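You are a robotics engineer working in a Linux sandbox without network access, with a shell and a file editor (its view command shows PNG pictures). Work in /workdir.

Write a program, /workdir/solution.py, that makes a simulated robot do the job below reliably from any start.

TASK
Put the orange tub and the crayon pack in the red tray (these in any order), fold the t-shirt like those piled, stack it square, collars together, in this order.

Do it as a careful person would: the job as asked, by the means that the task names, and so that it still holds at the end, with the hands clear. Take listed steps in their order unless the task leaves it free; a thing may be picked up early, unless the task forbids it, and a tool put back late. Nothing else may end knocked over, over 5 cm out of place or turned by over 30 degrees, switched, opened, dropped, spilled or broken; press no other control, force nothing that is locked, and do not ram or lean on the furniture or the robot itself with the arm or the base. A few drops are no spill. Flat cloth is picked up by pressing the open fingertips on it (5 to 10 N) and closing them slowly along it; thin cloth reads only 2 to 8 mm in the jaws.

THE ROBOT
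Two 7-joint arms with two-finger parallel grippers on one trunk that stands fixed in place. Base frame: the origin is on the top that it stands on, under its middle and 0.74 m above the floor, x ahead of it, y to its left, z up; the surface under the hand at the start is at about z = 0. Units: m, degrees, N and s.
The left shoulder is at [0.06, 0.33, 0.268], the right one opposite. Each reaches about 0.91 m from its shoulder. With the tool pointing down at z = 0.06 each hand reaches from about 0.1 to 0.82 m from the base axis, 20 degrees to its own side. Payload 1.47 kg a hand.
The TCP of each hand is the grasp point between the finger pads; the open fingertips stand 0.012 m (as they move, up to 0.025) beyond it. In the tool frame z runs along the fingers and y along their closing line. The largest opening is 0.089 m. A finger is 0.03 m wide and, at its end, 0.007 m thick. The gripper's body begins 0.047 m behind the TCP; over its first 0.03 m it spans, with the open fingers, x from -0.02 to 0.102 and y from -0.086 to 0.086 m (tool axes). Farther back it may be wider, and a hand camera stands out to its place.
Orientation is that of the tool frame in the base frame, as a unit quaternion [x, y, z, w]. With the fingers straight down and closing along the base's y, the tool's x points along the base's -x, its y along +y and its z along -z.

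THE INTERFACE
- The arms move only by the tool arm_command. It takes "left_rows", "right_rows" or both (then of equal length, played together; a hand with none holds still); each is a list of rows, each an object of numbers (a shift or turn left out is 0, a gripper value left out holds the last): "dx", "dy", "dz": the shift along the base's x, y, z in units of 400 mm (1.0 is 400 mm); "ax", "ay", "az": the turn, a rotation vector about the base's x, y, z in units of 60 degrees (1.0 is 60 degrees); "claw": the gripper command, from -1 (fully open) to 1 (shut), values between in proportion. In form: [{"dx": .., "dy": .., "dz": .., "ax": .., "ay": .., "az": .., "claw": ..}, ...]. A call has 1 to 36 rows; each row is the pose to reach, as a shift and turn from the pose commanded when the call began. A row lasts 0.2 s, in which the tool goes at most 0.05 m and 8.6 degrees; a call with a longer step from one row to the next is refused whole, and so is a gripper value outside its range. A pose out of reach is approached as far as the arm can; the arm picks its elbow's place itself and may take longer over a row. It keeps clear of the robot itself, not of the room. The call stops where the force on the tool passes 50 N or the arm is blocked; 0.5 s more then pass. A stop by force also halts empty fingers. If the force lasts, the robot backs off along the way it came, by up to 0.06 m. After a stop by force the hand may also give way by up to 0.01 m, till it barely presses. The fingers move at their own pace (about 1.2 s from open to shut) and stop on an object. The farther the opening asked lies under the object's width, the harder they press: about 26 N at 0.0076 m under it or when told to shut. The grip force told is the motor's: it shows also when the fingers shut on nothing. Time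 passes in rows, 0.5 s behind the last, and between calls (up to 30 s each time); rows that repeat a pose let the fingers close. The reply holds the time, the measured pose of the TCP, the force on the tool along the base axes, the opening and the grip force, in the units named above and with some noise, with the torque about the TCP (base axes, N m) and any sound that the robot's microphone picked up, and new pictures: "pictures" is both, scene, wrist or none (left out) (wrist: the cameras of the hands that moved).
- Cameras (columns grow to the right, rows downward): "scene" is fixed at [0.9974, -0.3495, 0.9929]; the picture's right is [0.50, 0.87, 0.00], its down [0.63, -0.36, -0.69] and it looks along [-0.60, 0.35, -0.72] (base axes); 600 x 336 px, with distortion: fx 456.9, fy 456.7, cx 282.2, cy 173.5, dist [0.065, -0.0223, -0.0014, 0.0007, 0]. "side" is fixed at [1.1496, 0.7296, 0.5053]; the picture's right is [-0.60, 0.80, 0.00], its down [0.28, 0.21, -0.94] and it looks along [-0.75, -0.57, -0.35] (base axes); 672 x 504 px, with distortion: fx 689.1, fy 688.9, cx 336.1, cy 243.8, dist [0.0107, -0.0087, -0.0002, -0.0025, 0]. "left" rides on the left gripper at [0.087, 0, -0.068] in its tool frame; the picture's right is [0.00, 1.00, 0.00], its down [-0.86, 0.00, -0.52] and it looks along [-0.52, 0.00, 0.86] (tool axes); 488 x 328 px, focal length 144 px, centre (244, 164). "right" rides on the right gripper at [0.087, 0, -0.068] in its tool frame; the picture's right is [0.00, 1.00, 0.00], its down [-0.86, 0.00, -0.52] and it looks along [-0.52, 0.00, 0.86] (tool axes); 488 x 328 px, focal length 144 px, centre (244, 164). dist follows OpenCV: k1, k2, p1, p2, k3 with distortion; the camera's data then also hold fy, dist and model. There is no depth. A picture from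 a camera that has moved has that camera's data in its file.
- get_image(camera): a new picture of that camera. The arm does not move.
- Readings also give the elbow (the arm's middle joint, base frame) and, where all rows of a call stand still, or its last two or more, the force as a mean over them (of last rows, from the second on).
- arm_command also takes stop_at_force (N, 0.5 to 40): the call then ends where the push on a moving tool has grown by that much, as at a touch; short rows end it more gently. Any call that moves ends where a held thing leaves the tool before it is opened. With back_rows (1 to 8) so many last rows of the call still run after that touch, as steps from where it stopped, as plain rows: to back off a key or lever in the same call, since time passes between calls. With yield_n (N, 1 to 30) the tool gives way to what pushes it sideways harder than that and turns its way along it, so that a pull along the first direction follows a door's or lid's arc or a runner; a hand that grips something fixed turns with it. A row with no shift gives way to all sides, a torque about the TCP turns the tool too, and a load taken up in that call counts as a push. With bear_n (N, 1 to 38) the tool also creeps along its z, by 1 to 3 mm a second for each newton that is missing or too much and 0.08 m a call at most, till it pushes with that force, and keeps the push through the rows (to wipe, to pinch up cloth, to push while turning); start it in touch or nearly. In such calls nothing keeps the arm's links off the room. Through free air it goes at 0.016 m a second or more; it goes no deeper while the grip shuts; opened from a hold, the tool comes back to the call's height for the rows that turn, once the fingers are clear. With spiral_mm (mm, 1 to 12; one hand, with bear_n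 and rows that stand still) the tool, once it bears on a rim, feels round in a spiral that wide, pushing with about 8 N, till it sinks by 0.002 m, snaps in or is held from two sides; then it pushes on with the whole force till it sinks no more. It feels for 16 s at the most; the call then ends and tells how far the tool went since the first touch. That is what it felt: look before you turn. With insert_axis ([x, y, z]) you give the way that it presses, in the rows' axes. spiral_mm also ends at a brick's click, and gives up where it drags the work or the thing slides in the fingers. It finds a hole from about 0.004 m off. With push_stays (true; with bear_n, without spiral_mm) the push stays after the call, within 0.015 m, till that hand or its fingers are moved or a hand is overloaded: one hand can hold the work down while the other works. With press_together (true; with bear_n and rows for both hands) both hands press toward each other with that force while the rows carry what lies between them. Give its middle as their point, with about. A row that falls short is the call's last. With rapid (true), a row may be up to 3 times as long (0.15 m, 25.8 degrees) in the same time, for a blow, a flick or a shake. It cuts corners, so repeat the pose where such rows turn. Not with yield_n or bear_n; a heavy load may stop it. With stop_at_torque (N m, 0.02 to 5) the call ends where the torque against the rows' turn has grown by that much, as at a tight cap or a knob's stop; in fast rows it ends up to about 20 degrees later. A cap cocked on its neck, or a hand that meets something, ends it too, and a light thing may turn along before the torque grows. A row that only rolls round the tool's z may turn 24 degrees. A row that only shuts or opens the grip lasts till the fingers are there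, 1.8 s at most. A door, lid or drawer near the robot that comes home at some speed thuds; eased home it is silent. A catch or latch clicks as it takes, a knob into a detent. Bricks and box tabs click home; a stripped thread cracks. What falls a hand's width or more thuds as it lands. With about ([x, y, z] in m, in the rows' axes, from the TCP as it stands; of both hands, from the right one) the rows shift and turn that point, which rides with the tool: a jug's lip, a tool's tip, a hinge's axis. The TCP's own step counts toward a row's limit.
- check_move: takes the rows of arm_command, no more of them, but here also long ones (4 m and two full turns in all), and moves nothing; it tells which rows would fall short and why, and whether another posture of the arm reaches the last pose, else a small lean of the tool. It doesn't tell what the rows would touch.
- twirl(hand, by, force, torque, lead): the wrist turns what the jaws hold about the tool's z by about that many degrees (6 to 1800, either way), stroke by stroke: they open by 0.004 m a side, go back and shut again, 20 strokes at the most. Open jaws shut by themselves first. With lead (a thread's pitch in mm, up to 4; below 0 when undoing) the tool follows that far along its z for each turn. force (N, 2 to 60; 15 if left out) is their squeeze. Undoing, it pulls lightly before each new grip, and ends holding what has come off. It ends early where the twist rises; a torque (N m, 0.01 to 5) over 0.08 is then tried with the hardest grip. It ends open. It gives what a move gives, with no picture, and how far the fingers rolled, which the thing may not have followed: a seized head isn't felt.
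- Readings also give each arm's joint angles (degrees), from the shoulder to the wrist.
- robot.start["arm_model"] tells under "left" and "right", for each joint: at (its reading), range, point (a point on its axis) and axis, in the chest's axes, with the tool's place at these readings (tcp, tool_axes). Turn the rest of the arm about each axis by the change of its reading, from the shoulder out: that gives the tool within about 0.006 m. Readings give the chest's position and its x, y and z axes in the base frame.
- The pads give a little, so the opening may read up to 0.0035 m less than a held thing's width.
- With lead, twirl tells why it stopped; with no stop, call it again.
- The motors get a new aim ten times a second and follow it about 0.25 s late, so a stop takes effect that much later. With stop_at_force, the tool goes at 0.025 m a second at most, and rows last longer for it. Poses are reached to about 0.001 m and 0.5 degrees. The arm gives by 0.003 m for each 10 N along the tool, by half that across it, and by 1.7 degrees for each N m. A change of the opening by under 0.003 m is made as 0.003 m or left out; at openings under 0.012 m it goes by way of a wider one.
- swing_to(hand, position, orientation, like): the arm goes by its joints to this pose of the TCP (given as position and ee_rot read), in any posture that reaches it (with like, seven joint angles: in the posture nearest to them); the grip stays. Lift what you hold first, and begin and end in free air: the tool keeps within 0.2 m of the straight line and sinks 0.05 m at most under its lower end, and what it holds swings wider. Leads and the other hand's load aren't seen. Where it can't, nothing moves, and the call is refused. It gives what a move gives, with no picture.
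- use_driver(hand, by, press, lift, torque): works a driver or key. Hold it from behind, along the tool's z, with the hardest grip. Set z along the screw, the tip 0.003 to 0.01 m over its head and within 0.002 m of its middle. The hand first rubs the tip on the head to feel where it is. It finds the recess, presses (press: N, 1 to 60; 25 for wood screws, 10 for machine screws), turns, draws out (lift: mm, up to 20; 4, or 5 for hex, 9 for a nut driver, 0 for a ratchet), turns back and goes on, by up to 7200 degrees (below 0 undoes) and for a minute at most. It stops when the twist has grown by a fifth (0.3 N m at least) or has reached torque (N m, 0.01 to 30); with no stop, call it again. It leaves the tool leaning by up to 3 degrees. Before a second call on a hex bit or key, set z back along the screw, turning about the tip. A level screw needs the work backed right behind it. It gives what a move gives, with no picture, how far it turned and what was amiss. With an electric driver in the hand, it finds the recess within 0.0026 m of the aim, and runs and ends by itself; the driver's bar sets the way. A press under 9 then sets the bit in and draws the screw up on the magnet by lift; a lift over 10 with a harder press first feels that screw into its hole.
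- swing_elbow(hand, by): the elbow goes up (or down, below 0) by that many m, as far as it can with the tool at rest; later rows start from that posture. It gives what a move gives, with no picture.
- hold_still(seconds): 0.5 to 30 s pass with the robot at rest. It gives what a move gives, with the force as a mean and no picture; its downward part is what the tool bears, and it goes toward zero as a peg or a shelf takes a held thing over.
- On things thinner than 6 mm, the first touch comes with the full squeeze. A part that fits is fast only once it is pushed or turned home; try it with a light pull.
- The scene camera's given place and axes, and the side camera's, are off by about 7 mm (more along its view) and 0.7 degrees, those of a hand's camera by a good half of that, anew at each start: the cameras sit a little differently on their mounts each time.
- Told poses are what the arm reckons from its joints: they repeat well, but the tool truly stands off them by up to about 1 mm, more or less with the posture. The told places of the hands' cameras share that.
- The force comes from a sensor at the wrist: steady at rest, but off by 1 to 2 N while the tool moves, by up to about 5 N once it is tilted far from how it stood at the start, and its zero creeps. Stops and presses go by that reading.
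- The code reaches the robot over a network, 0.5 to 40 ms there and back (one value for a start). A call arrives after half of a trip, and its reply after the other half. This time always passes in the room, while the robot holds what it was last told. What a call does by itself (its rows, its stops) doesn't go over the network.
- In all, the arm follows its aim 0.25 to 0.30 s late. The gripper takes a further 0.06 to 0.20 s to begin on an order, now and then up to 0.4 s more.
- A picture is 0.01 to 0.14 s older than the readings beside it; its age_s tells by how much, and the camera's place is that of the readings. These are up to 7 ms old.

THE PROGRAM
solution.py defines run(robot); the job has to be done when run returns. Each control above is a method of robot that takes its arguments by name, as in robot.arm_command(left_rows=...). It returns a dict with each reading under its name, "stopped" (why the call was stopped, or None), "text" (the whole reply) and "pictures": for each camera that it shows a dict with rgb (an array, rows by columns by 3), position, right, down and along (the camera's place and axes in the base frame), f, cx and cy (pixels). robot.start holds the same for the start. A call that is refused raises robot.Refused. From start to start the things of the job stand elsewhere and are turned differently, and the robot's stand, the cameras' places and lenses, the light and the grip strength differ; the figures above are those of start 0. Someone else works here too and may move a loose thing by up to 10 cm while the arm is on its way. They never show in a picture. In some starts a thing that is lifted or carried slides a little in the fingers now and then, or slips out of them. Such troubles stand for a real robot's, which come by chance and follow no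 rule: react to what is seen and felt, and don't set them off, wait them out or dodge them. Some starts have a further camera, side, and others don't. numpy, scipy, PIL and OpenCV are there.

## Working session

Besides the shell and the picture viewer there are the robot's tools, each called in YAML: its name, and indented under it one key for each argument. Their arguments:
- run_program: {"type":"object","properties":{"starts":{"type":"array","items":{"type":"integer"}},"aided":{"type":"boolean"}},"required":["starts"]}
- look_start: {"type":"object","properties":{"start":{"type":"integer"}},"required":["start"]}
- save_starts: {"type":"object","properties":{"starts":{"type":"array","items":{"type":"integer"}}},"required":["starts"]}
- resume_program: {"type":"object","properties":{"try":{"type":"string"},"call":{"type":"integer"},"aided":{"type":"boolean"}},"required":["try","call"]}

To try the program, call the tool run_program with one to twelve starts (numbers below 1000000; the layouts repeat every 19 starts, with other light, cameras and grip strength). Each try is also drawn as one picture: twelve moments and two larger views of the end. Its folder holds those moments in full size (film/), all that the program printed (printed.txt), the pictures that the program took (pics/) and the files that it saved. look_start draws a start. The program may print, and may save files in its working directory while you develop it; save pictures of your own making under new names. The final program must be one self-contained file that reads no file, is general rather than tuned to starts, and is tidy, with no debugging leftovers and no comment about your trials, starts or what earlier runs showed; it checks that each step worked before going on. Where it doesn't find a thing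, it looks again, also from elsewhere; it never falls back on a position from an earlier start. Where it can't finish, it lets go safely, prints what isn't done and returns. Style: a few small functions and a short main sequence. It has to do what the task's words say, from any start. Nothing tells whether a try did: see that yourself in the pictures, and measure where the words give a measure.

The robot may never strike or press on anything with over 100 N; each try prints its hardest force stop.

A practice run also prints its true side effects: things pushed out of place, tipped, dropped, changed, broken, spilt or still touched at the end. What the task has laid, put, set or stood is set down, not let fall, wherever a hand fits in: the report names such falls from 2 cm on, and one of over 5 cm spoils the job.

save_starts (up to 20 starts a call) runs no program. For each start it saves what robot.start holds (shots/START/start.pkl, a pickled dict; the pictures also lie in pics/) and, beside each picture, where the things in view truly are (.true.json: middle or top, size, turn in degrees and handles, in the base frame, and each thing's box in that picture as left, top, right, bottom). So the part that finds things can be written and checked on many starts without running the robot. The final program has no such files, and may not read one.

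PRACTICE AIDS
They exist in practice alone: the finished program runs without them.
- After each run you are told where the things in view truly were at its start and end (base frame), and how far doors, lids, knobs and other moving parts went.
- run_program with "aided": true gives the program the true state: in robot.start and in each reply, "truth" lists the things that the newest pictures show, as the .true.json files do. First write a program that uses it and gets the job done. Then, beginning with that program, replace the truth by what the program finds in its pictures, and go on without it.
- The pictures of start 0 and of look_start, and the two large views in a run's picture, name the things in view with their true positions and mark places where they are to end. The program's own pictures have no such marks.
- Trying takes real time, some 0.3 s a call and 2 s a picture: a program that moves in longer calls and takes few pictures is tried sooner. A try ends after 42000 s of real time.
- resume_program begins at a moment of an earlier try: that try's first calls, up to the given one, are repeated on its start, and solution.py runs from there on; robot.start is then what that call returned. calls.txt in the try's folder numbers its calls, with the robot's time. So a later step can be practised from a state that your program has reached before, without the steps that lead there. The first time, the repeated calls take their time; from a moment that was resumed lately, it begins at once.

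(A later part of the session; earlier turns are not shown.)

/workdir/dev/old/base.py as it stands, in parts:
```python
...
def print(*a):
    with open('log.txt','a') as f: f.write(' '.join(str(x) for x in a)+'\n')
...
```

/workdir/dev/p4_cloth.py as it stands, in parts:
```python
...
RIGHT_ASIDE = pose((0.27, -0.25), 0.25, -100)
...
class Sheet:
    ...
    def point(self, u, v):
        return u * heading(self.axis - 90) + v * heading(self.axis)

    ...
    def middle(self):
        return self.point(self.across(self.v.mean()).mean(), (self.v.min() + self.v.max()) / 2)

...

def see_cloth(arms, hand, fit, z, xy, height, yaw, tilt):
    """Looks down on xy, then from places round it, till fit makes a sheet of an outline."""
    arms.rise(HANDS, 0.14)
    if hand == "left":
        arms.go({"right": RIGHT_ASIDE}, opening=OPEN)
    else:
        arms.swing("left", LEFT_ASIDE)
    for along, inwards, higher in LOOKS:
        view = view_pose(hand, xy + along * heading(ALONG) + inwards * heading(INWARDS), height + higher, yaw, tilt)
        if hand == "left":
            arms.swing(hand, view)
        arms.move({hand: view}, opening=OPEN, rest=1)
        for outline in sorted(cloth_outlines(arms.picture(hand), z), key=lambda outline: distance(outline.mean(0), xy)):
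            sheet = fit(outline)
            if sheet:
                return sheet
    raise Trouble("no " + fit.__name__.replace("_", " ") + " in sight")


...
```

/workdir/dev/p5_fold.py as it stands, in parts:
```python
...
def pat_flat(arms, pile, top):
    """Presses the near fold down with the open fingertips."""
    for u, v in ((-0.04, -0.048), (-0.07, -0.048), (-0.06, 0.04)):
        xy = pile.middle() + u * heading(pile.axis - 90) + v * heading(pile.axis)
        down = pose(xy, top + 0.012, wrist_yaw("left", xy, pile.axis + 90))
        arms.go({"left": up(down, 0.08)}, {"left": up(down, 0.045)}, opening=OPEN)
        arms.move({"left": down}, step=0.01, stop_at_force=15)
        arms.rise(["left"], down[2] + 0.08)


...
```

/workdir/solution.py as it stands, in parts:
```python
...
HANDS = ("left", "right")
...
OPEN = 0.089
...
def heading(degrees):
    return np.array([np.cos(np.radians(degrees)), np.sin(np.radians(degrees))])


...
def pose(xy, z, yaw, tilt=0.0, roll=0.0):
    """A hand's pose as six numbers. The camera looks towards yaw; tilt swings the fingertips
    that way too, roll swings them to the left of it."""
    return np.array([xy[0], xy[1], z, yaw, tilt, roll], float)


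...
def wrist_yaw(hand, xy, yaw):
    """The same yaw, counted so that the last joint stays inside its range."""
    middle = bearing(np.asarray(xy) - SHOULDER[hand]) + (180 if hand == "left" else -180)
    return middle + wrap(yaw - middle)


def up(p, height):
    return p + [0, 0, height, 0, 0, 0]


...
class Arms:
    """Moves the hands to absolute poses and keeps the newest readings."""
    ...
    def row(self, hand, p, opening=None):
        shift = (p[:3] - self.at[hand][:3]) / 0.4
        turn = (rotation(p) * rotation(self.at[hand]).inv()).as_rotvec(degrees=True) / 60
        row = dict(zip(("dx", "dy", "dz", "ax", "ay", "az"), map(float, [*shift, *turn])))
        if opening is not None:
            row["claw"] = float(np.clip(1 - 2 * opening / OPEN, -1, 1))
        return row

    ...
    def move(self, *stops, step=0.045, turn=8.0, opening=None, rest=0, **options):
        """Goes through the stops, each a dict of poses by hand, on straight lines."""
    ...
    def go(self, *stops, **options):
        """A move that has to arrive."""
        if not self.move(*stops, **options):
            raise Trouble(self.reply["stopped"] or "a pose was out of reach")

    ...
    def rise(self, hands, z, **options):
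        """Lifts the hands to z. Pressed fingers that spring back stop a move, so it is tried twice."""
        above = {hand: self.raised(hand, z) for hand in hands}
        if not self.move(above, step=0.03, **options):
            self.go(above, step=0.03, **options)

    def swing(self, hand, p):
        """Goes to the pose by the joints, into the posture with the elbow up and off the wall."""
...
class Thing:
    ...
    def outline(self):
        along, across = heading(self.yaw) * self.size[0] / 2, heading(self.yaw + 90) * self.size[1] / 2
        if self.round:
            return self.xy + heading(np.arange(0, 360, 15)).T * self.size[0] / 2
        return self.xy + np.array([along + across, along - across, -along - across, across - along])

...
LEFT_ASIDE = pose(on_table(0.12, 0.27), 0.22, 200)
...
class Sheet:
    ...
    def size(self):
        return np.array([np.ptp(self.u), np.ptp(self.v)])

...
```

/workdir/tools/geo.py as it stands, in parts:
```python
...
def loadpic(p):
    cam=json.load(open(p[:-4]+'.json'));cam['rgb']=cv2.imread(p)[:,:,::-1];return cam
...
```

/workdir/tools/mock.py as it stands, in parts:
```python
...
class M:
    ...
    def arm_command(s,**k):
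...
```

run_program:
  starts: [19,20,21,22,23,24,25,26,27,28,29,30]

```text
start 19: the program ran to its end; ended at 144 s after 91 calls; force stops 1, the hardest at 50 N; side effects: crew pile was pushed out of place; picture: runs/021_start19/film.png
truly, at the start (base frame, m): orange tub middle [0.47, 0.014, 0.021], turned 41.0 degrees; odds tray top [0.156, 0.085, 0.004], turned 135.0 degrees; crayon pack middle [0.232, -0.11, 0.011], turned -89.0 degrees; blue t-shirt middle [0.452, 0.326, 0.002], its own corners (two of the hem, then the upper outer ends) [[0.498, 0.045, 0.002], [0.733, 0.28, 0.002], [0.549, 0.586, 0.003], [0.192, 0.229, 0.003]], the middle of its top edge [0.308, 0.47, 0.002], 100% lying open
truly, at the end (base frame, m): orange tub middle [0.124, 0.117, 0.025], turned 41.0 degrees; odds tray top [0.156, 0.085, 0.004], turned 135.0 degrees; crayon pack middle [0.18, 0.059, 0.015], turned -46.0 degrees; blue t-shirt middle [0.553, 0.241, 0.054], its own corners (two of the hem, then the upper outer ends) [[0.487, 0.303, 0.043], [0.498, 0.318, 0.043], [0.495, 0.228, 0.055], [0.557, 0.304, 0.043]], the middle of its top edge [0.473, 0.318, 0.043], 27% lying open; folded blue t-shirt middle [0.545, 0.237, 0.031], turned 46.0 degrees; folded blue t-shirt middle [0.543, 0.25, 0.01], turned 43.0 degrees; red tray middle [0.156, 0.085, 0.015], turned 135.0 degrees
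Not done: folding the shirt onto its pile (a pose was out of reach).
Not done: putting the pile back (stopped in row 4 (right hand): the force on the tool passed its limit at 50 N (the readings are from after the stop); the commanded pose is now the measured one).

start 20: the program ran to its end; ended at 150 s after 81 calls; force stops 0; side effects: none; picture: runs/021_start20/film.png
truly, at the start (base frame, m): orange tub middle [0.369, 0.062, 0.021], turned -66.0 degrees; odds tray top [0.156, 0.085, 0.004], turned 135.0 degrees; crayon pack middle [0.093, -0.078, 0.011], turned -64.0 degrees; blue t-shirt middle [0.452, 0.326, 0.002], its own corners (two of the hem, then the upper outer ends) [[0.498, 0.045, 0.002], [0.733, 0.28, 0.002], [0.549, 0.586, 0.003], [0.192, 0.229, 0.003]], the middle of its top edge [0.308, 0.47, 0.002], 100% lying open
truly, at the end (base frame, m): orange tub middle [0.123, 0.118, 0.025], turned -66.0 degrees; odds tray top [0.156, 0.085, 0.004], turned 135.0 degrees; crayon pack middle [0.042, -0.136, 0.011], turned -67.0 degrees; blue t-shirt middle [0.452, 0.326, 0.002], its own corners (two of the hem, then the upper outer ends) [[0.498, 0.045, 0.002], [0.733, 0.28, 0.002], [0.549, 0.586, 0.003], [0.192, 0.229, 0.003]], the middle of its top edge [0.308, 0.47, 0.002], 100% lying open; red tray middle [0.156, 0.085, 0.015], turned 135.0 degrees; folded blue t-shirt middle [0.787, 0.526, 0.031], turned 15.0 degrees; folded blue t-shirt middle [0.79, 0.534, 0.01], turned 12.0 degrees
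Not done: filling the tray, and with it the shirt (not in the tray: pack).

start 21: the program ran to its end; ended at 146 s after 92 calls; force stops 1, the hardest at 50 N; side effects: crew pile was pushed out of place; picture: runs/021_start21/film.png
truly, at the start (base frame, m): orange tub middle [0.344, -0.029, 0.021], turned 140.0 degrees; odds tray top [0.156, 0.085, 0.004], turned 135.0 degrees; crayon pack middle [0.134, -0.064, 0.011], turned -87.0 degrees; blue t-shirt middle [0.44, 0.292, 0.002], its own corners (two of the hem, then the upper outer ends) [[0.49, 0.011, 0.002], [0.722, 0.249, 0.002], [0.535, 0.553, 0.003], [0.182, 0.192, 0.003]], the middle of its top edge [0.295, 0.434, 0.002], 100% lying open; folded blue t-shirt middle [0.759, 0.508, 0.031], turned 38.0 degrees; red tray middle [0.156, 0.085, 0.015], turned 135.0 degrees; folded blue t-shirt middle [0.763, 0.525, 0.01], turned 35.0 degrees
truly, at the end (base frame, m): orange tub middle [0.124, 0.117, 0.025], turned 140.0 degrees; odds tray top [0.156, 0.086, 0.004], turned 135.0 degrees; crayon pack middle [0.181, 0.058, 0.015], turned -45.0 degrees; blue t-shirt middle [0.551, 0.241, 0.055], its own corners (two of the hem, then the upper outer ends) [[0.476, 0.293, 0.043], [0.503, 0.298, 0.045], [0.492, 0.233, 0.051], [0.557, 0.31, 0.043]], the middle of its top edge [0.47, 0.322, 0.041], 28% lying open; folded blue t-shirt middle [0.544, 0.234, 0.031], turned 45.0 degrees; folded blue t-shirt middle [0.543, 0.248, 0.01], turned 42.0 degrees; red tray middle [0.156, 0.086, 0.015], turned 135.0 degrees
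Not done: folding the shirt onto its pile (a pose was out of reach).
Not done: putting the pile back (stopped in row 4 (left hand): the force on the tool passed its limit at 50 N (the readings are from after the stop); the commanded pose is now the measured one).

start 22: the program ran to its end; ended at 150 s after 93 calls; force stops 1, the hardest at 50 N; side effects: crew pile was pushed out of place; picture: runs/021_start22/film.png
truly, at the start (base frame, m): orange tub middle [0.316, 0.031, 0.021], turned -147.0 degrees; odds tray top [0.156, 0.085, 0.004], turned 135.0 degrees; crayon pack middle [0.261, -0.139, 0.011], turned 136.0 degrees; blue t-shirt middle [0.419, 0.307, 0.002], its own corners (two of the hem, then the upper outer ends) [[0.454, 0.023, 0.002], [0.699, 0.249, 0.002], [0.527, 0.562, 0.002], [0.156, 0.22, 0.003]], the middle of its top edge [0.282, 0.456, 0.002], 100% lying open; red tray middle [0.156, 0.085, 0.015], turned 135.0 degrees; folded blue t-shirt middle [0.773, 0.546, 0.031], turned 24.0 degrees; folded blue t-shirt middle [0.775, 0.556, 0.01], turned 22.0 degrees
truly, at the end (base frame, m): orange tub middle [0.119, 0.119, 0.025], turned -147.0 degrees; odds tray top [0.156, 0.085, 0.004], turned 135.0 degrees; crayon pack middle [0.18, 0.06, 0.015], turned 134.0 degrees; blue t-shirt middle [0.55, 0.234, 0.054], its own corners (two of the hem, then the upper outer ends) [[0.477, 0.28, 0.043], [0.505, 0.293, 0.047], [0.488, 0.226, 0.052], [0.558, 0.295, 0.043]], the middle of its top edge [0.464, 0.315, 0.041], 28% lying open; folded blue t-shirt middle [0.548, 0.235, 0.031], turned 46.0 degrees; folded blue t-shirt middle [0.546, 0.248, 0.01], turned 43.0 degrees; red tray middle [0.156, 0.085, 0.015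], turned 135.0 degrees
Not done: folding the shirt onto its pile (a pose was out of reach).
Not done: putting the pile back (stopped in row 3 (right hand): the force on the tool passed its limit at 50 N (the readings are from after the stop); the commanded pose is now the measured one).

start 23: the program ran to its end; ended at 146 s after 93 calls; force stops 1, the hardest at 50 N; side effects: crew pile was pushed out of place; picture: runs/021_start23/film.png
truly, at the start (base frame, m): orange tub middle [0.258, -0.052, 0.021], turned 13.0 degrees; odds tray top [0.156, 0.085, 0.004], turned 135.0 degrees; crayon pack middle [0.137, -0.093, 0.011], turned 145.0 degrees; blue t-shirt middle [0.42, 0.321, 0.002], its own corners (two of the hem, then the upper outer ends) [[0.474, 0.041, 0.002], [0.702, 0.283, 0.002], [0.51, 0.583, 0.003], [0.163, 0.216, 0.003]], the middle of its top edge [0.272, 0.46, 0.002], 100% lying open; folded blue t-shirt middle [0.779, 0.535, 0.031], turned 60.0 degrees; folded blue t-shirt middle [0.769, 0.544, 0.01], turned 57.0 degrees
truly, at the end (base frame, m): orange tub middle [0.124, 0.114, 0.025], turned 14.0 degrees; odds tray top [0.156, 0.086, 0.004], turned 135.0 degrees; crayon pack middle [0.18, 0.056, 0.015], turned 135.0 degrees; blue t-shirt middle [0.553, 0.239, 0.053], its own corners (two of the hem, then the upper outer ends) [[0.484, 0.291, 0.043], [0.508, 0.315, 0.044], [0.494, 0.234, 0.052], [0.56, 0.295, 0.043]], the middle of its top edge [0.472, 0.325, 0.042], 28% lying open; folded blue t-shirt middle [0.546, 0.236, 0.031], turned 43.0 degrees; folded blue t-shirt middle [0.546, 0.251, 0.01], turned 41.0 degrees; red tray middle [0.156, 0.086, 0.015], turned 135.0 degrees
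Not done: folding the shirt onto its pile (a pose was out of reach).
Not done: putting the pile back (stopped in row 6 (right hand): the force on the tool passed its limit at 50 N (the readings are from after the stop) (hand on the other arm); the commanded pose is now the measured one).

start 24: the program ran to its end; ended at 153 s after 94 calls; force stops 1, the hardest at 50 N; side effects: crew pile was pushed out of place; picture: runs/021_start24/film.png
truly, at the start (base frame, m): orange tub middle [0.314, 0.127, 0.021], turned 100.0 degrees; odds tray top [0.156, 0.085, 0.004], turned 135.0 degrees; crayon pack middle [0.254, -0.128, 0.011], turned 96.0 degrees; blue t-shirt middle [0.452, 0.326, 0.002], its own corners (two of the hem, then the upper outer ends) [[0.498, 0.045, 0.002], [0.733, 0.28, 0.002], [0.549, 0.586, 0.003], [0.192, 0.229, 0.003]], the middle of its top edge [0.308, 0.47, 0.002], 100% lying open; folded blue t-shirt middle [0.75, 0.562, 0.031], turned 54.0 degrees
truly, at the end (base frame, m): orange tub middle [0.126, 0.118, 0.025], turned 99.0 degrees; odds tray top [0.156, 0.086, 0.004], turned 135.0 degrees; crayon pack middle [0.183, 0.058, 0.015], turned 134.0 degrees; blue t-shirt middle [0.549, 0.24, 0.054], its own corners (two of the hem, then the upper outer ends) [[0.488, 0.288, 0.045], [0.509, 0.313, 0.045], [0.489, 0.239, 0.051], [0.55, 0.303, 0.043]], the middle of its top edge [0.468, 0.322, 0.042], 29% lying open; folded blue t-shirt middle [0.545, 0.237, 0.031], turned 44.0 degrees; folded blue t-shirt middle [0.545, 0.251, 0.01], turned 42.0 degrees; red tray middle [0.156, 0.086, 0.015], turned 135.0 degrees
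Not done: folding the shirt onto its pile (a pose was out of reach).
Not done: putting the pile back (stopped in row 6 (left hand): the force on the tool passed its limit at 50 N (the readings are from after the stop) (hand on the other arm); the commanded pose is now the measured one).

start 25: the program ran to its end; ended at 160 s after 103 calls; force stops 1, the hardest at 50 N; side effects: crew pile was pushed out of place; picture: runs/021_start25/film.png
truly, at the start (base frame, m): orange tub middle [0.282, 0.012, 0.021], turned 17.0 degrees; odds tray top [0.156, 0.085, 0.004], turned 135.0 degrees; crayon pack middle [0.42, 0.053, 0.011], turned -31.0 degrees; blue t-shirt middle [0.452, 0.326, 0.002], its own corners (two of the hem, then the upper outer ends) [[0.498, 0.045, 0.002], [0.733, 0.28, 0.002], [0.549, 0.586, 0.003], [0.192, 0.229, 0.003]], the middle of its top edge [0.308, 0.47, 0.002], 100% lying open; folded blue t-shirt middle [0.721, 0.635, 0.031], turned 46.0 degrees; folded blue t-shirt middle [0.719, 0.648, 0.01], turned 43.0 degrees; red tray middle [0.156, 0.085, 0.015], turned 135.0 degrees
truly, at the end (base frame, m): orange tub middle [0.124, 0.116, 0.025], turned 17.0 degrees; odds tray top [0.156, 0.086, 0.004], turned 135.0 degrees; crayon pack middle [0.182, 0.058, 0.015], turned -46.0 degrees; blue t-shirt middle [0.547, 0.239, 0.054], its own corners (two of the hem, then the upper outer ends) [[0.486, 0.284, 0.045], [0.508, 0.312, 0.045], [0.485, 0.247, 0.051], [0.553, 0.302, 0.043]], the middle of its top edge [0.466, 0.32, 0.041], 29% lying open; folded blue t-shirt middle [0.545, 0.236, 0.031], turned 44.0 degrees; folded blue t-shirt middle [0.544, 0.251, 0.01], turned 41.0 degrees; red tray middle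 [0.156, 0.086, 0.015], turned 135.0 degrees
Not done: folding the shirt onto its pile (a pose was out of reach).
Not done: putting the pile back (stopped in row 4 (left hand): the force on the tool passed its limit at 50 N (the readings are from after the stop) (hand on the other arm); the commanded pose is now the measured one).

start 26: the program ran to its end; ended at 147 s after 93 calls; force stops 1, the hardest at 65 N; side effects: crew pile was pushed out of place; picture: runs/021_start26/film.png
truly, at the start (base frame, m): orange tub middle [0.294, -0.102, 0.021], turned -87.0 degrees; odds tray top [0.156, 0.085, 0.004], turned 135.0 degrees; crayon pack middle [0.355, -0.007, 0.011], turned 173.0 degrees; blue t-shirt middle [0.428, 0.323, 0.002], its own corners (two of the hem, then the upper outer ends) [[0.471, 0.041, 0.002], [0.709, 0.274, 0.002], [0.528, 0.582, 0.003], [0.167, 0.229, 0.003]], the middle of its top edge [0.286, 0.468, 0.002], 100% lying open
truly, at the end (base frame, m): orange tub middle [0.122, 0.118, 0.025], turned -87.0 degrees; odds tray top [0.156, 0.086, 0.004], turned 135.0 degrees; crayon pack middle [0.182, 0.058, 0.015], turned 136.0 degrees; blue t-shirt middle [0.559, 0.238, 0.056], its own corners (two of the hem, then the upper outer ends) [[0.502, 0.291, 0.043], [0.517, 0.308, 0.044], [0.503, 0.231, 0.058], [0.553, 0.296, 0.043]], the middle of its top edge [0.475, 0.316, 0.043], 27% lying open; folded blue t-shirt middle [0.544, 0.238, 0.031], turned 43.0 degrees; folded blue t-shirt middle [0.544, 0.253, 0.01], turned 40.0 degrees; red tray middle [0.156, 0.086, 0.015], turned 135.0 degrees
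Not done: folding the shirt onto its pile (a pose was out of reach).
Not done: putting the pile back (stopped in row 7 (left hand): the force on the tool passed its limit at 65 N (the readings are from after the stop) (hand on the other arm); the commanded pose is now the measured one).

start 27: the program ran to its end; ended at 145 s after 93 calls; force stops 1, the hardest at 50 N; side effects: crew pile was pushed out of place; picture: runs/021_start27/film.png
truly, at the start (base frame, m): orange tub middle [0.401, 0.014, 0.021], turned -92.0 degrees; odds tray top [0.156, 0.085, 0.004], turned 135.0 degrees; crayon pack middle [0.309, -0.066, 0.011], turned -31.0 degrees; blue t-shirt middle [0.452, 0.326, 0.002], its own corners (two of the hem, then the upper outer ends) [[0.498, 0.045, 0.002], [0.733, 0.28, 0.002], [0.549, 0.586, 0.003], [0.192, 0.229, 0.003]], the middle of its top edge [0.308, 0.47, 0.002], 100% lying open; folded blue t-shirt middle [0.805, 0.54, 0.031], turned 64.0 degrees; red tray middle [0.156, 0.085, 0.015], turned 135.0 degrees; folded blue t-shirt middle [0.796, 0.55, 0.01], turned 62.0 degrees
truly, at the end (base frame, m): orange tub middle [0.12, 0.12, 0.025], turned -92.0 degrees; odds tray top [0.156, 0.086, 0.004], turned 135.0 degrees; crayon pack middle [0.179, 0.058, 0.015], turned -46.0 degrees; blue t-shirt middle [0.552, 0.239, 0.054], its own corners (two of the hem, then the upper outer ends) [[0.487, 0.289, 0.043], [0.506, 0.296, 0.048], [0.491, 0.248, 0.052], [0.559, 0.298, 0.043]], the middle of its top edge [0.468, 0.314, 0.043], 28% lying open; folded blue t-shirt middle [0.543, 0.237, 0.031], turned 45.0 degrees; folded blue t-shirt middle [0.542, 0.251, 0.01], turned 43.0 degrees; red tray middle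 [0.156, 0.086, 0.015], turned 135.0 degrees
Not done: folding the shirt onto its pile (a pose was out of reach).
Not done: putting the pile back (stopped in row 5 (right hand): the force on the tool passed its limit at 50 N (the readings are from after the stop) (hand on the other arm); the commanded pose is now the measured one).

start 28: the program ran to its end; ended at 152 s after 92 calls; force stops 1, the hardest at 50 N; side effects: crew pile was pushed out of place; picture: runs/021_start28/film.png
truly, at the start (base frame, m): orange tub middle [0.425, -0.014, 0.021], turned 84.0 degrees; odds tray top [0.156, 0.085, 0.004], turned 135.0 degrees; crayon pack middle [0.122, -0.103, 0.011], turned 119.0 degrees; blue t-shirt middle [0.455, 0.283, 0.002], its own corners (two of the hem, then the upper outer ends) [[0.504, 0.002, 0.002], [0.737, 0.24, 0.002], [0.55, 0.543, 0.003], [0.197, 0.183, 0.003]], the middle of its top edge [0.31, 0.425, 0.002], 100% lying open; red tray middle [0.156, 0.085, 0.015], turned 135.0 degrees; folded blue t-shirt middle [0.71, 0.609, 0.031], turned 25.0 degrees
truly, at the end (base frame, m): orange tub middle [0.122, 0.116, 0.025], turned 85.0 degrees; odds tray top [0.156, 0.086, 0.004], turned 135.0 degrees; crayon pack middle [0.177, 0.059, 0.015], turned 135.0 degrees; blue t-shirt middle [0.552, 0.235, 0.054], its own corners (two of the hem, then the upper outer ends) [[0.49, 0.285, 0.044], [0.508, 0.314, 0.043], [0.493, 0.231, 0.051], [0.564, 0.298, 0.043]], the middle of its top edge [0.467, 0.319, 0.043], 28% lying open; folded blue t-shirt middle [0.542, 0.239, 0.031], turned 43.0 degrees; folded blue t-shirt middle [0.543, 0.254, 0.01], turned 41.0 degrees; red tray middle [0.156, 0.086, 0.015],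 turned 135.0 degrees
Not done: folding the shirt onto its pile (a pose was out of reach).
Not done: putting the pile back (stopped in row 5 (right hand): the force on the tool passed its limit at 50 N (the readings are from after the stop) (hand on the other arm); the commanded pose is now the measured one).

start 29: the program ran to its end; ended at 141 s after 92 calls; force stops 1, the hardest at 50 N; side effects: crew pile was pushed out of place; picture: runs/021_start29/film.png
truly, at the start (base frame, m): orange tub middle [0.356, -0.005, 0.021], turned -144.0 degrees; odds tray top [0.156, 0.085, 0.004], turned 135.0 degrees; crayon pack middle [0.257, -0.129, 0.011], turned 19.0 degrees; blue t-shirt middle [0.456, 0.276, 0.002], its own corners (two of the hem, then the upper outer ends) [[0.505, -0.005, 0.002], [0.738, 0.232, 0.002], [0.552, 0.536, 0.003], [0.198, 0.176, 0.003]], the middle of its top edge [0.312, 0.418, 0.002], 100% lying open
truly, at the end (base frame, m): orange tub middle [0.118, 0.117, 0.025], turned -143.0 degrees; odds tray top [0.156, 0.086, 0.004], turned 135.0 degrees; crayon pack middle [0.179, 0.055, 0.015], turned -44.0 degrees; blue t-shirt middle [0.557, 0.232, 0.054], its own corners (two of the hem, then the upper outer ends) [[0.492, 0.28, 0.044], [0.518, 0.306, 0.046], [0.495, 0.225, 0.053], [0.57, 0.272, 0.043]], the middle of its top edge [0.479, 0.319, 0.043], 29% lying open; folded blue t-shirt middle [0.549, 0.236, 0.031], turned 44.0 degrees; folded blue t-shirt middle [0.549, 0.251, 0.01], turned 41.0 degrees; red tray middle [0.156, 0.086, 0.015], turned 135.0 degrees
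Not done: folding the shirt onto its pile (a pose was out of reach).
Not done: putting the pile back (stopped in row 5 (right hand): the force on the tool passed its limit at 50 N (the readings are from after the stop) (hand on the other arm); the commanded pose is now the measured one).

start 30: the program ran to its end; ended at 152 s after 94 calls; force stops 1, the hardest at 50 N; side effects: crew pile was pushed out of place; picture: runs/021_start30/film.png
truly, at the start (base frame, m): orange tub middle [0.248, 0.146, 0.021], turned -84.0 degrees; odds tray top [0.156, 0.085, 0.004], turned 135.0 degrees; crayon pack middle [0.305, 0.015, 0.011], turned -71.0 degrees; blue t-shirt middle [0.452, 0.326, 0.002], its own corners (two of the hem, then the upper outer ends) [[0.498, 0.045, 0.002], [0.733, 0.28, 0.002], [0.549, 0.586, 0.003], [0.192, 0.229, 0.003]], the middle of its top edge [0.308, 0.47, 0.002], 100% lying open; red tray middle [0.156, 0.085, 0.015], turned 135.0 degrees
truly, at the end (base frame, m): orange tub middle [0.125, 0.117, 0.025], turned -159.0 degrees; odds tray top [0.156, 0.086, 0.004], turned 135.0 degrees; crayon pack middle [0.182, 0.058, 0.015], turned -46.0 degrees; blue t-shirt middle [0.552, 0.236, 0.054], its own corners (two of the hem, then the upper outer ends) [[0.501, 0.289, 0.044], [0.503, 0.312, 0.044], [0.487, 0.231, 0.051], [0.565, 0.292, 0.042]], the middle of its top edge [0.464, 0.315, 0.043], 28% lying open; folded blue t-shirt middle [0.544, 0.236, 0.031], turned 44.0 degrees; folded blue t-shirt middle [0.544, 0.25, 0.01], turned 41.0 degrees; red tray middle [0.156, 0.086, 0.015], turned 135.0 degrees
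Not done: folding the shirt onto its pile (a pose was out of reach).
Not done: putting the pile back (stopped in row 6 (right hand): the force on the tool passed its limit at 50 N (the readings are from after the stop) (hand on the other arm); the commanded pose is now the measured one).
```

View /workdir/runs/021_start20/film.png

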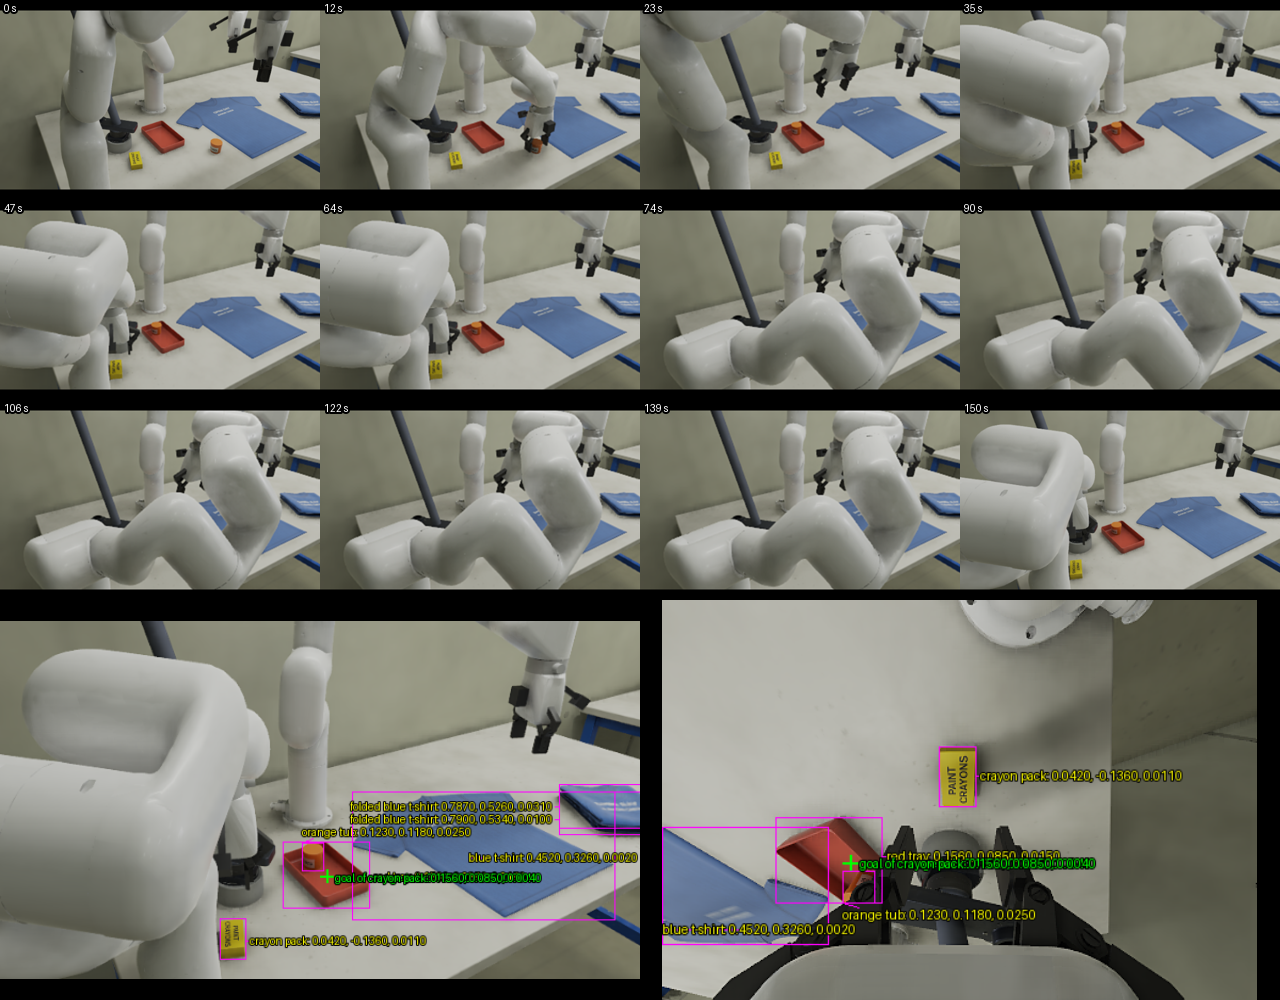

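```bash
cd /workdir; cat runs/021_start20/calls.txt | tr '\n' ';'; echo; ls runs/021_start20/pics | tr '\n' ' '; tail -22 runs/021_start23/calls.txt
```

```text
1 3.6 s swing_to;2 5.3 s swing_to;3 6.5 s arm_command;4 6.5 s get_image;5 8.4 s arm_command;6 8.4 s get_image;7 9.5 s arm_command;8 9.5 s get_image;9 11.7 s arm_command;10 13.7 s arm_command;11 14.7 s arm_command;12 17.0 s arm_command;13 19.8 s arm_command;14 21.0 s arm_command;15 23.4 s arm_command;16 23.4 s get_image;17 29.3 s arm_command;18 29.3 s get_image;19 31.1 s arm_command;20 31.1 s get_image;21 32.9 s arm_command;22 32.9 s get_image;23 33.8 s arm_command;24 34.9 s arm_command;25 41.3 s arm_command;26 41.3 s get_image;27 47.4 s arm_command;28 47.5 s get_image;29 48.9 s arm_command;30 48.9 s get_image;31 50.1 s arm_command;32 51.3 s arm_command;33 57.6 s arm_command;34 57.7 s get_image;35 63.8 s arm_command;36 63.8 s get_image;37 65.2 s arm_command;38 65.2 s get_image;39 66.4 s arm_command;40 67.6 s arm_command;41 74.0 s arm_command;42 74.0 s get_image;43 80.1 s arm_command;44 80.1 s get_image;45 81.3 s arm_command;46 81.3 s get_image;47 82.1 s arm_command;48 83.1 s arm_command;49 89.5 s arm_command;50 89.5 s get_image;51 95.7 s arm_command;52 95.7 s get_image;53 97.1 s arm_command;54 97.1 s get_image;55 98.3 s arm_command;56 99.5 s arm_command;57 105.9 s arm_command;58 105.9 s get_image;59 112.0 s arm_command;60 112.0 s get_image;61 113.4 s arm_command;62 113.5 s get_image;63 114.7 s arm_command;64 115.8 s arm_command;65 122.2 s arm_command;66 122.3 s get_image;67 128.3 s arm_command;68 128.4 s get_image;69 129.8 s arm_command;70 129.8 s get_image;71 131.0 s arm_command;72 132.2 s arm_command;73 138.6 s arm_command;74 138.6 s get_image;75 144.7 s arm_command;76 144.8 s get_image;77 146.2 s arm_command;78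 146.2 s get_image;79 147.4 s arm_command;80 148.6 s arm_command;81 149.8 s arm_command;
000_left.json 000_left.png 000_right.json 000_right.png 000_scene.json 000_scene.png 000_side.json 000_side.png 005_right.json 005_right.png 007_right.json 007_right.png 009_right.json 009_right.png 020_right.json 020_right.png 023_right.json 023_right.png 025_right.json 025_right.png 027_right.json 027_right.png 033_right.json 033_right.png 036_right.json 036_right.png 038_right.json 038_right.png 043_right.json 043_right.png 046_right.json 046_right.png 048_right.json 048_right.png 053_right.json 053_right.png 056_right.json 056_right.png 058_right.json 058_right.png 063_right.json 063_right.png 066_right.json 066_right.png 068_right.json 068_right.png 073_right.json 073_right.png 076_right.json 076_right.png 078_right.json 078_right.png 083_right.json 083_right.png 085_right.json 085_right.png 088_right.json 088_right.png 093_right.json 093_right.png 095_right.json 095_right.png 098_right.json 098_right.png 72 112.6 s arm_command
73 112.7 s get_image
74 114.2 s swing_to
75 119.4 s arm_command
76 119.4 s get_image
77 120.4 s arm_command
78 121.2 s arm_command
79 121.9 s arm_command
80 122.7 s arm_command
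81 124.8 s arm_command
82 125.9 s arm_command
83 131.1 s arm_command
84 134.6 s arm_command
85 136.5 s arm_command
86 137.6 s arm_command
87 138.8 s arm_command
88 141.5 s arm_command
89 142.3 s arm_command
90 143.0 s arm_command
91 144.7 s arm_command
92 145.4 s arm_command
93 146.2 s arm_command
```

```bash
cd /workdir; cat > tools/tray_dbg.py <<'E'
import sys,glob,os; sys.path.insert(0,'/workdir/tools'); from geo import loadpic
import numpy as np,cv2
from scipy.spatial.transform import Rotation as R
G={}; exec(open('/workdir/solution.py').read(),G)
for f in sorted(glob.glob(sys.argv[1]+'/pics/*_right.png'))[1:int(sys.argv[2])]:
    cam=loadpic(f); cam={k:np.array(v) if isinstance(v,list) else v for k,v in cam.items()}
    # tool pose from camera
    Cb=np.array([cam['right'],cam['down'],cam['along']]).T; Ct=np.array([[0,1,0],[-.857,0,-.515],[-.515,0,.857]]).T
    T=R.from_matrix(Cb@Ct.T); tcp=cam['position']-T.apply([0.087,0,-0.068]); e=(T*R.from_quat([0,1,0,0]).inv()).as_euler('ZYX',degrees=True)
    r=[(n,G['find_solid'](cam,n)) for n in ('pack',)]
    print(os.path.basename(f),'tcp',tcp.round(3),'ypr',e.round(0),[(n,t and (t.xy.round(3).tolist(),round(float(t.yaw)),t.size[1],round(t.misfit,4))) for n,t in r])
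E
python3 tools/tray_dbg.py runs/021_start20 15; python3 - <<'E'
import pickle,numpy as np
s=pickle.load(open('/workdir/shots/0/start.pkl','rb'))
for h in ('right',):
    m=s['arm_model'][h]
    print(m if not isinstance(m,dict) else {k:v for k,v in m.items()})
E
```

```text
005_right.png tcp [0.268 0.013 0.272] ypr [-45.  15.  -0.] [('pack', ([0.092, -0.08], 115, 0.04, 0.0022))]
007_right.png tcp [0.37  0.062 0.09 ] ypr [-45.  -1.  -0.] [('pack', None)]
009_right.png tcp [0.37  0.062 0.074] ypr [-45.  -0.   0.] [('pack', None)]
020_right.png tcp [0.268 0.012 0.272] ypr [-45.  15.  -0.] [('pack', ([0.093, -0.079], 116, 0.04, 0.0019))]
023_right.png tcp [ 0.092 -0.076  0.091] ypr [116.  -0.  -0.] [('pack', ([0.047, -0.13], 113, 0.04, 0.001))]
025_right.png tcp [ 0.045 -0.134  0.09 ] ypr [112.  -0.   0.] [('pack', ([0.044, -0.134], 112, 0.04, 0.0011))]
027_right.png tcp [ 0.042 -0.136  0.069] ypr [113.   0.   0.] [('pack', ([0.044, -0.134], 112, 0.04, 0.0012))]
033_right.png tcp [0.267 0.013 0.272] ypr [-45.  15.   0.] [('pack', ([0.042, -0.137], -69, 0.04, 0.0026))]
036_right.png tcp [ 0.041 -0.134  0.09 ] ypr [111.  -0.  -0.] [('pack', ([0.044, -0.134], 112, 0.04, 0.0012))]
038_right.png tcp [ 0.04  -0.136  0.074] ypr [112.  -0.   0.] [('pack', ([0.044, -0.135], 112, 0.04, 0.0012))]
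043_right.png tcp [0.267 0.013 0.272] ypr [-45.  15.  -0.] [('pack', ([0.042, -0.137], 111, 0.04, 0.0025))]
046_right.png tcp [ 0.04  -0.134  0.09 ] ypr [111.  -0.  -0.] [('pack', ([0.044, -0.135], 112, 0.04, 0.0012))]
048_right.png tcp [ 0.04  -0.136  0.076] ypr [112.   0.   0.] [('pack', ([0.044, -0.134], 112, 0.04, 0.0013))]
053_right.png tcp [0.268 0.012 0.271] ypr [-45.  15.  -0.] [('pack', ([0.042, -0.137], 111, 0.04, 0.0024))]
{'at': [26.68, 10.34, 14.37, 102.16, -2.81, 67.84, -138.16], 'range': [[-175.0, 175.0], [-116.0, 118.0], [-175.0, 175.0], [-3.0, 181.0], [-175.0, 175.0], [-95.0, 178.0], [-175.0, 175.0]], 'point': [[0.06, -0.33, 0.0], [0.06, -0.33, 0.0], [0.107, -0.3064, 0.2883], [0.1459, -0.2723, 0.2791], [0.4063, -0.0439, 0.2216], [0.4063, -0.0439, 0.2216], [0.463, 0.0068, 0.1246]], 'axis': [[0.0, 0.0, 1.0], [-0.4489, 0.8936, 0.0], [0.1604, 0.0806, 0.9838], [-0.653, 0.7561, 0.0445], [0.6898, 0.618, -0.3772], [-0.6675, 0.7446, -0.0008], [0.0005, -0.0006, -1.0]], 'slides': [False, False, False, False, False, False, False], 'tcp': [0.4631, 0.0067, -0.0252], 'tool_axes': [[-1.0, -0.0006, -0.0005], [-0.0006, 1.0, -0.0006], [0.0005, -0.0006, -1.0]]}
```

```bash
cd /workdir
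python3 - <<'E'
def sub(path, old, new, n=1):
    s=open(path).read(); assert s.count(old)==n,(path,old,s.count(old)); open(path,'w').write(s.replace(old,new))
sub('dev/p4_cloth.py','''def see_cloth(arms, hand, fit, z, xy, height, yaw, tilt):
    """Looks down on xy, then from places round it, till fit makes a sheet of an outline."""
    arms.rise(HANDS, 0.14)
    if hand == "left":
        arms.go({"right": RIGHT_ASIDE}, opening=OPEN)
    else:
        arms.swing("left", LEFT_ASIDE)
''','''def make_room(arms, hand):
    """Lifts both hands and takes the other one out of this one's way."""
    arms.rise(HANDS, 0.14)
    if hand == "left":
        arms.go({"right": RIGHT_ASIDE}, opening=OPEN)
    else:
        arms.swing("left", LEFT_ASIDE)


def see_cloth(arms, hand, fit, z, xy, height, yaw, tilt):
    """Looks down on xy, then from places round it, till fit makes a sheet of an outline."""
    make_room(arms, hand)
''')
sub('dev/p5_fold.py','''    for u, v in ((-0.04, -0.048), (-0.07, -0.048), (-0.06, 0.04)):
        xy = pile.middle() + u * heading(pile.axis - 90) + v * heading(pile.axis)
        down = pose(xy, top + 0.012, wrist_yaw("left", xy, pile.axis + 90))
        arms.go(''','''    spots = [pile.middle() + pile.point(u, v) for u, v in ((-0.04, -0.048), (-0.07, -0.048), (-0.06, 0.04))]
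    downs = [pose(xy, top + 0.012, wrist_yaw("left", xy, pile.axis + 90)) for xy in spots]
    make_room(arms, "left")
    arms.swing("left", up(downs[0], 0.11))
    for down in downs:
        arms.go(''')
E
cat > dev/x1.py <<'E'

def run(robot):
    arms=Arms(robot); print(arms.at['right'], robot.start['right_joint angles'])
    xy=np.array([0.043,-0.135])
    r=robot.check_move(right_rows=[arms.row('right',pose(xy,0.028,arms.at['right'][3]))]); print({k:v for k,v in r.items() if k!='pictures'})
    arms.move({'right':pose(xy,0.09,arms.at['right'][3])})
    y0=arms.at['right'][3]
    for dy in (0,-90,90,-180):
        for tilt in (0,-15,-30,15,30):
            p=pose(xy,0.028,y0+dy,tilt)
            mid=[np.linspace(arms.at['right'],up(p,0.06),4)[1:]][0]
            r=robot.check_move(right_rows=[arms.row('right',q) for q in [*mid,p]]); print(dy,tilt,r['text'][:330].replace('\n',' '))
    r=robot.arm_command(right_rows=[arms.row('right',q) for q in np.linspace(arms.at['right'],pose(xy,0.028,y0),8)[1:]],stop_at_force=6); print(r['text'])
E
cat dev/p[0-6]_*.py dev/x1.py > solution.py
```

```text
(no output)
```

resume_program:
  try: "021_start20"
  call: 22
  aided: true

```text
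start 20: the program ran to its end; ended at 36 s after 23 calls; force stops 0; side effects: none; picture: runs/022_start20/film.png
truly, at the start (base frame, m): orange tub middle [0.369, 0.062, 0.021], turned -66.0 degrees; odds tray top [0.156, 0.085, 0.004], turned 135.0 degrees; crayon pack middle [0.093, -0.078, 0.011], turned -64.0 degrees; blue t-shirt middle [0.452, 0.326, 0.002], its own corners (two of the hem, then the upper outer ends) [[0.498, 0.045, 0.002], [0.733, 0.28, 0.002], [0.549, 0.586, 0.003], [0.192, 0.229, 0.003]], the middle of its top edge [0.308, 0.47, 0.002], 100% lying open
truly, at the end (base frame, m): orange tub middle [0.123, 0.118, 0.025], turned -66.0 degrees; odds tray top [0.156, 0.085, 0.004], turned 135.0 degrees; crayon pack middle [0.042, -0.136, 0.011], turned -67.0 degrees; blue t-shirt middle [0.452, 0.326, 0.002], its own corners (two of the hem, then the upper outer ends) [[0.498, 0.045, 0.002], [0.733, 0.28, 0.002], [0.549, 0.586, 0.003], [0.192, 0.229, 0.003]], the middle of its top edge [0.308, 0.47, 0.002], 100% lying open; red tray middle [0.156, 0.085, 0.015], turned 135.0 degrees; folded blue t-shirt middle [0.787, 0.526, 0.031], turned 15.0 degrees; folded blue t-shirt middle [0.79, 0.534, 0.01], turned 12.0 degrees
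e last pose)
90 0 right hand would fall short: row 4 (row 4: the arm would meet the robot's body; short by 0.009 m and 0.0 degrees; another posture of the arm reaches the last pose)
90 -15 right hand would fall short: row 4 (row 4: the arm would meet the robot's body; short by 0.029 m and 0.0 degrees; another posture of the arm reaches the last pose)
90 -30 every row is in reach
90 15 every row is in reach
90 30 every row is in reach
-180 0 right hand would fall short: row 1, 2, 3 (row 1: the arm would meet the robot's body; short by 0.0 m and 30.0 degrees; another posture of the arm reaches the last pose)
-180 -15 right hand would fall short: row 1, 2, 3, 4 (row 1: the arm would meet the robot's body; short by 0.0 m and 21.0 degrees; another posture of the arm reaches the last pose)
-180 -30 right hand would fall short: row 1, 2, 3, 4 (row 1: the arm would meet the robot's body; short by 0.0 m and 9.0 degrees; no clear posture reaches the last pose from here; it does with the tool turned by [-5.0, 12.0, 7.0] degrees about the base axes)
-180 15 right hand would fall short: row 1, 2, 3, 4 (row 1: the arm would meet the robot's body; short by 0.001 m and 44.0 degrees; no clear posture reaches the last pose from here; it does with the tool turned by [14.0, 6.0, 0.0] degrees about the base axes)
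-180 30 right hand would fall short: row 1, 2, 3, 4 (row 1: joint 4, 7 at its end (1 is at the shoulder); short by 0.002 m and 54.0 degrees; no clear posture reaches the last pose from here; it does with the tool turned by [28.0, 12.0, 0.0] degrees about the base axes)
clock: 35.8
left_position: [0.5449, 0.4026, 0.2195]
left_ee_rot: [0.985, 0.173, 0.001, -0.002]
left_ft_force: [0.0, 0.0, -0.1]
left_torque: [0.0, -0.01, 0.01]
left_opening: 0.0888
left_grasp_force: 0.0
left_joint angles: [-4.7, 4.3, -3.8, 113.3, 0.1, 62.3, 11.3]
left_elbow: [0.134, 0.3401, 0.556]
right_position: [0.0429, -0.1349, 0.073]
right_ee_rot: [0.833, -0.553, -0.002, 0.001]
right_ft_force: [0.3, 0.3, -0.1]
right_torque: [-0.04, 0.05, 0.0]
right_opening: 0.0696
right_grasp_force: 0.0
right_joint angles: [106.8, -47.9, -19.6, 181.2, -19.7, 46.7, 174.3]
right_elbow: [0.13, -0.501, 0.501]
right hand out of reach, approached as far as the arm can: row 3 (row 3: joint 4, 7 at its end (1 is at the shoulder); short by 0.01 m and 0.0 degrees)
right joints allow a turn about the tool's z of: [0.0, -360.0]
chest position: [0.0, -0.0002, 0.268]
chest axes: [[1.0, 0.0, 0.0], [0.0, 1.0, 0.0], [0.0, 0.0, 1.0]]
```

```bash
cd /workdir; head -c 3000 runs/022_start20/printed.txt
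```

```text
[ 4.18000000e-02 -1.35800000e-01  6.86000000e-02 -2.47156657e+02
 -3.49032930e-01  3.18548278e-01] [107.7, -46.4, -20.6, 181.2, -20.6, 45.7, 175.2]
{'stopped': None, 'text': 'right hand would fall short: row 1 (row 1: joint 4, 7 at its end (1 is at the shoulder); short by 0.041 m and 1.0 degrees; another posture of the arm reaches the last pose)', 'right hand would fall short': 'row 1 (row 1: joint 4, 7 at its end (1 is at the shoulder); short by 0.041 m and 1.0 degrees; another posture of the arm reaches the last pose)', 'truth': [{'name': 'orange tub', 'centre': [0.123, 0.118, 0.025], 'size': [0.044, 0.044, 0.042], 'yaw': -66.0, 'tilt': 0, 'foot_top_z': [0.004, 0.046]}, {'name': 'odds tray', 'top': [0.156, 0.085, 0.004], 'size': [0.164, 0.104], 'yaw': 135.0}, {'name': 'crayon pack', 'centre': [0.042, -0.136, 0.011], 'size': [0.07, 0.04, 0.022], 'yaw': -67.0, 'tilt': 0, 'foot_top_z': [0.0, 0.022]}, {'name': 'blue t-shirt', 'centre': [0.452, 0.326, 0.002], 'corners': [[0.192, 0.229, 0.003], [0.498, 0.045, 0.002], [0.733, 0.28, 0.002], [0.549, 0.586, 0.003]], 'top_z': 0.008, 'own_corners': [[0.498, 0.045, 0.002], [0.733, 0.28, 0.002], [0.549, 0.586, 0.003], [0.192, 0.229, 0.003]], 'lies_open': 1.0, 'neck': [0.308, 0.47, 0.002]}, {'name': 'red tray', 'centre': [0.156, 0.085, 0.015], 'size': [0.17, 0.11, 0.03], 'yaw': 135.0, 'tilt': 0, 'foot_top_z': [0.0, 0.03]}, {'name': 'folded blue t-shirt', 'centre': [0.787, 0.526, 0.031], 'size': [0.189, 0.229, 0.021], 'yaw': 15.0, 'tilt': 0, 'foot_top_z': [0.021, 0.042]}, {'name': 'folded blue t-shirt', 'centre': [0.79, 0.534, 0.01], 'size': [0.189, 0.229, 0.021], 'yaw': 12.0, 'tilt': 0, 'foot_top_z': [-0.002, 0.022]}]}
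0 0 right hand would fall short: row 4 (row 4: joint 4, 7 at its end (1 is at the shoulder); short by 0.041 m and 0.0 degrees; another posture of the arm reaches the last pose)
0 -15 every row is in reach
0 -30 right hand would fall short: row 4 (row 4: the arm would meet the robot's body; short by 0.06 m and 2.0 degrees; no clear posture reaches the last pose from here; it does with the tool turned by [-5.0, 12.0, -7.0] degrees about the base axes)
0 15 right hand would fall short: row 1, 2, 3, 4 (row 1: joint 4, 7 at its end (1 is at the shoulder); short by 0.001 m and 4.0 degrees; another posture of the arm reaches the last pose)
0 30 right hand would fall short: row 1, 2, 3, 4 (row 1: joint 4, 7 at its end (1 is at the shoulder); short by 0.001 m and 9.0 degrees; no clear posture reaches the last pose from here; it does with the tool turned by [-14.0, -6.0, 0.0] degrees about the base axes)
-90 0 right hand would fall short: row 2, 3, 4 (row 2: the arm would meet the robot's body; short by 0.001 m and 30.0 degrees; another posture of the arm reaches the last pose)
-90 -15 right hand would fall short: row 2, 3, 4 (row 2: the arm would meet the robot's body; short by 0.0 m and 9.0 degrees; another posture of the arm reaches the last pose)
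-90 -30 right hand would fall short: row 4 (row 4: the
```

```bash
cd /workdir; python3 - <<'E'
import json,glob
out=[]
for s in range(19):
    T={}
    for f in glob.glob(f'/workdir/shots/{s}/**/*.true.json',recursive=True)+glob.glob(f'/workdir/pics/*{s}*.true.json'):
        d=json.load(open(f)); d=d if isinstance(d,list) else d.get('things',d)
        if f.startswith(f'/workdir/shots/{s}/'):
            for t in d: T[t['name']]=t
    print(s,[(n,T[n]['centre'][:2],T[n]['yaw']) for n in ('crayon pack','orange tub') if n in T])
E
grep -h "" runs/*/printed.txt 2>/dev/null | grep -i "moved" | head; ls shots/1 shots/1/pics 2>/dev/null
```

```text
0 [('crayon pack', [0.232, -0.11], -89.0), ('orange tub', [0.47, 0.014], 41.0)]
1 [('crayon pack', [0.093, -0.078], -64.0), ('orange tub', [0.369, 0.062], -66.0)]
2 [('crayon pack', [0.134, -0.064], -87.0), ('orange tub', [0.344, -0.029], 140.0)]
3 [('crayon pack', [0.261, -0.139], 136.0), ('orange tub', [0.316, 0.031], -147.0)]
4 [('crayon pack', [0.137, -0.093], 145.0), ('orange tub', [0.258, -0.052], 13.0)]
5 [('crayon pack', [0.254, -0.128], 96.0), ('orange tub', [0.314, 0.127], 100.0)]
6 [('crayon pack', [0.42, 0.053], -31.0), ('orange tub', [0.282, 0.012], 17.0)]
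7 [('crayon pack', [0.355, -0.007], 173.0), ('orange tub', [0.294, -0.102], -87.0)]
8 [('crayon pack', [0.309, -0.066], -31.0), ('orange tub', [0.401, 0.014], -92.0)]
9 [('crayon pack', [0.122, -0.103], 119.0), ('orange tub', [0.425, -0.014], 84.0)]
10 [('crayon pack', [0.257, -0.129], 19.0), ('orange tub', [0.356, -0.005], -144.0)]
11 [('crayon pack', [0.305, 0.015], -71.0), ('orange tub', [0.248, 0.146], -84.0)]
12 [('crayon pack', [0.261, -0.091], 120.0), ('orange tub', [0.305, 0.022], -84.0)]
13 [('crayon pack', [0.304, -0.073], -173.0), ('orange tub', [0.197, -0.147], 19.0)]
14 [('crayon pack', [0.236, -0.082], 170.0), ('orange tub', [0.338, 0.065], 19.0)]
15 [('crayon pack', [0.273, -0.136], -156.0), ('orange tub', [0.449, -0.013], 57.0)]
16 [('crayon pack', [0.228, -0.122], -128.0), ('orange tub', [0.386, 0.076], 36.0)]
17 [('crayon pack', [0.345, 0.087], 51.0), ('orange tub', [0.256, 0.156], -165.0)]
18 [('crayon pack', [0.348, 0.038], -62.0), ('orange tub', [0.229, -0.148], 130.0)]
shots/1:
pics
start.pkl

shots/1/pics:
000_left.json
000_left.png
000_left.true.json
000_right.json
000_right.png
000_right.true.json
000_scene.json
000_scene.png
000_scene.true.json
000_side.json
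000_side.png
000_side.true.json
```

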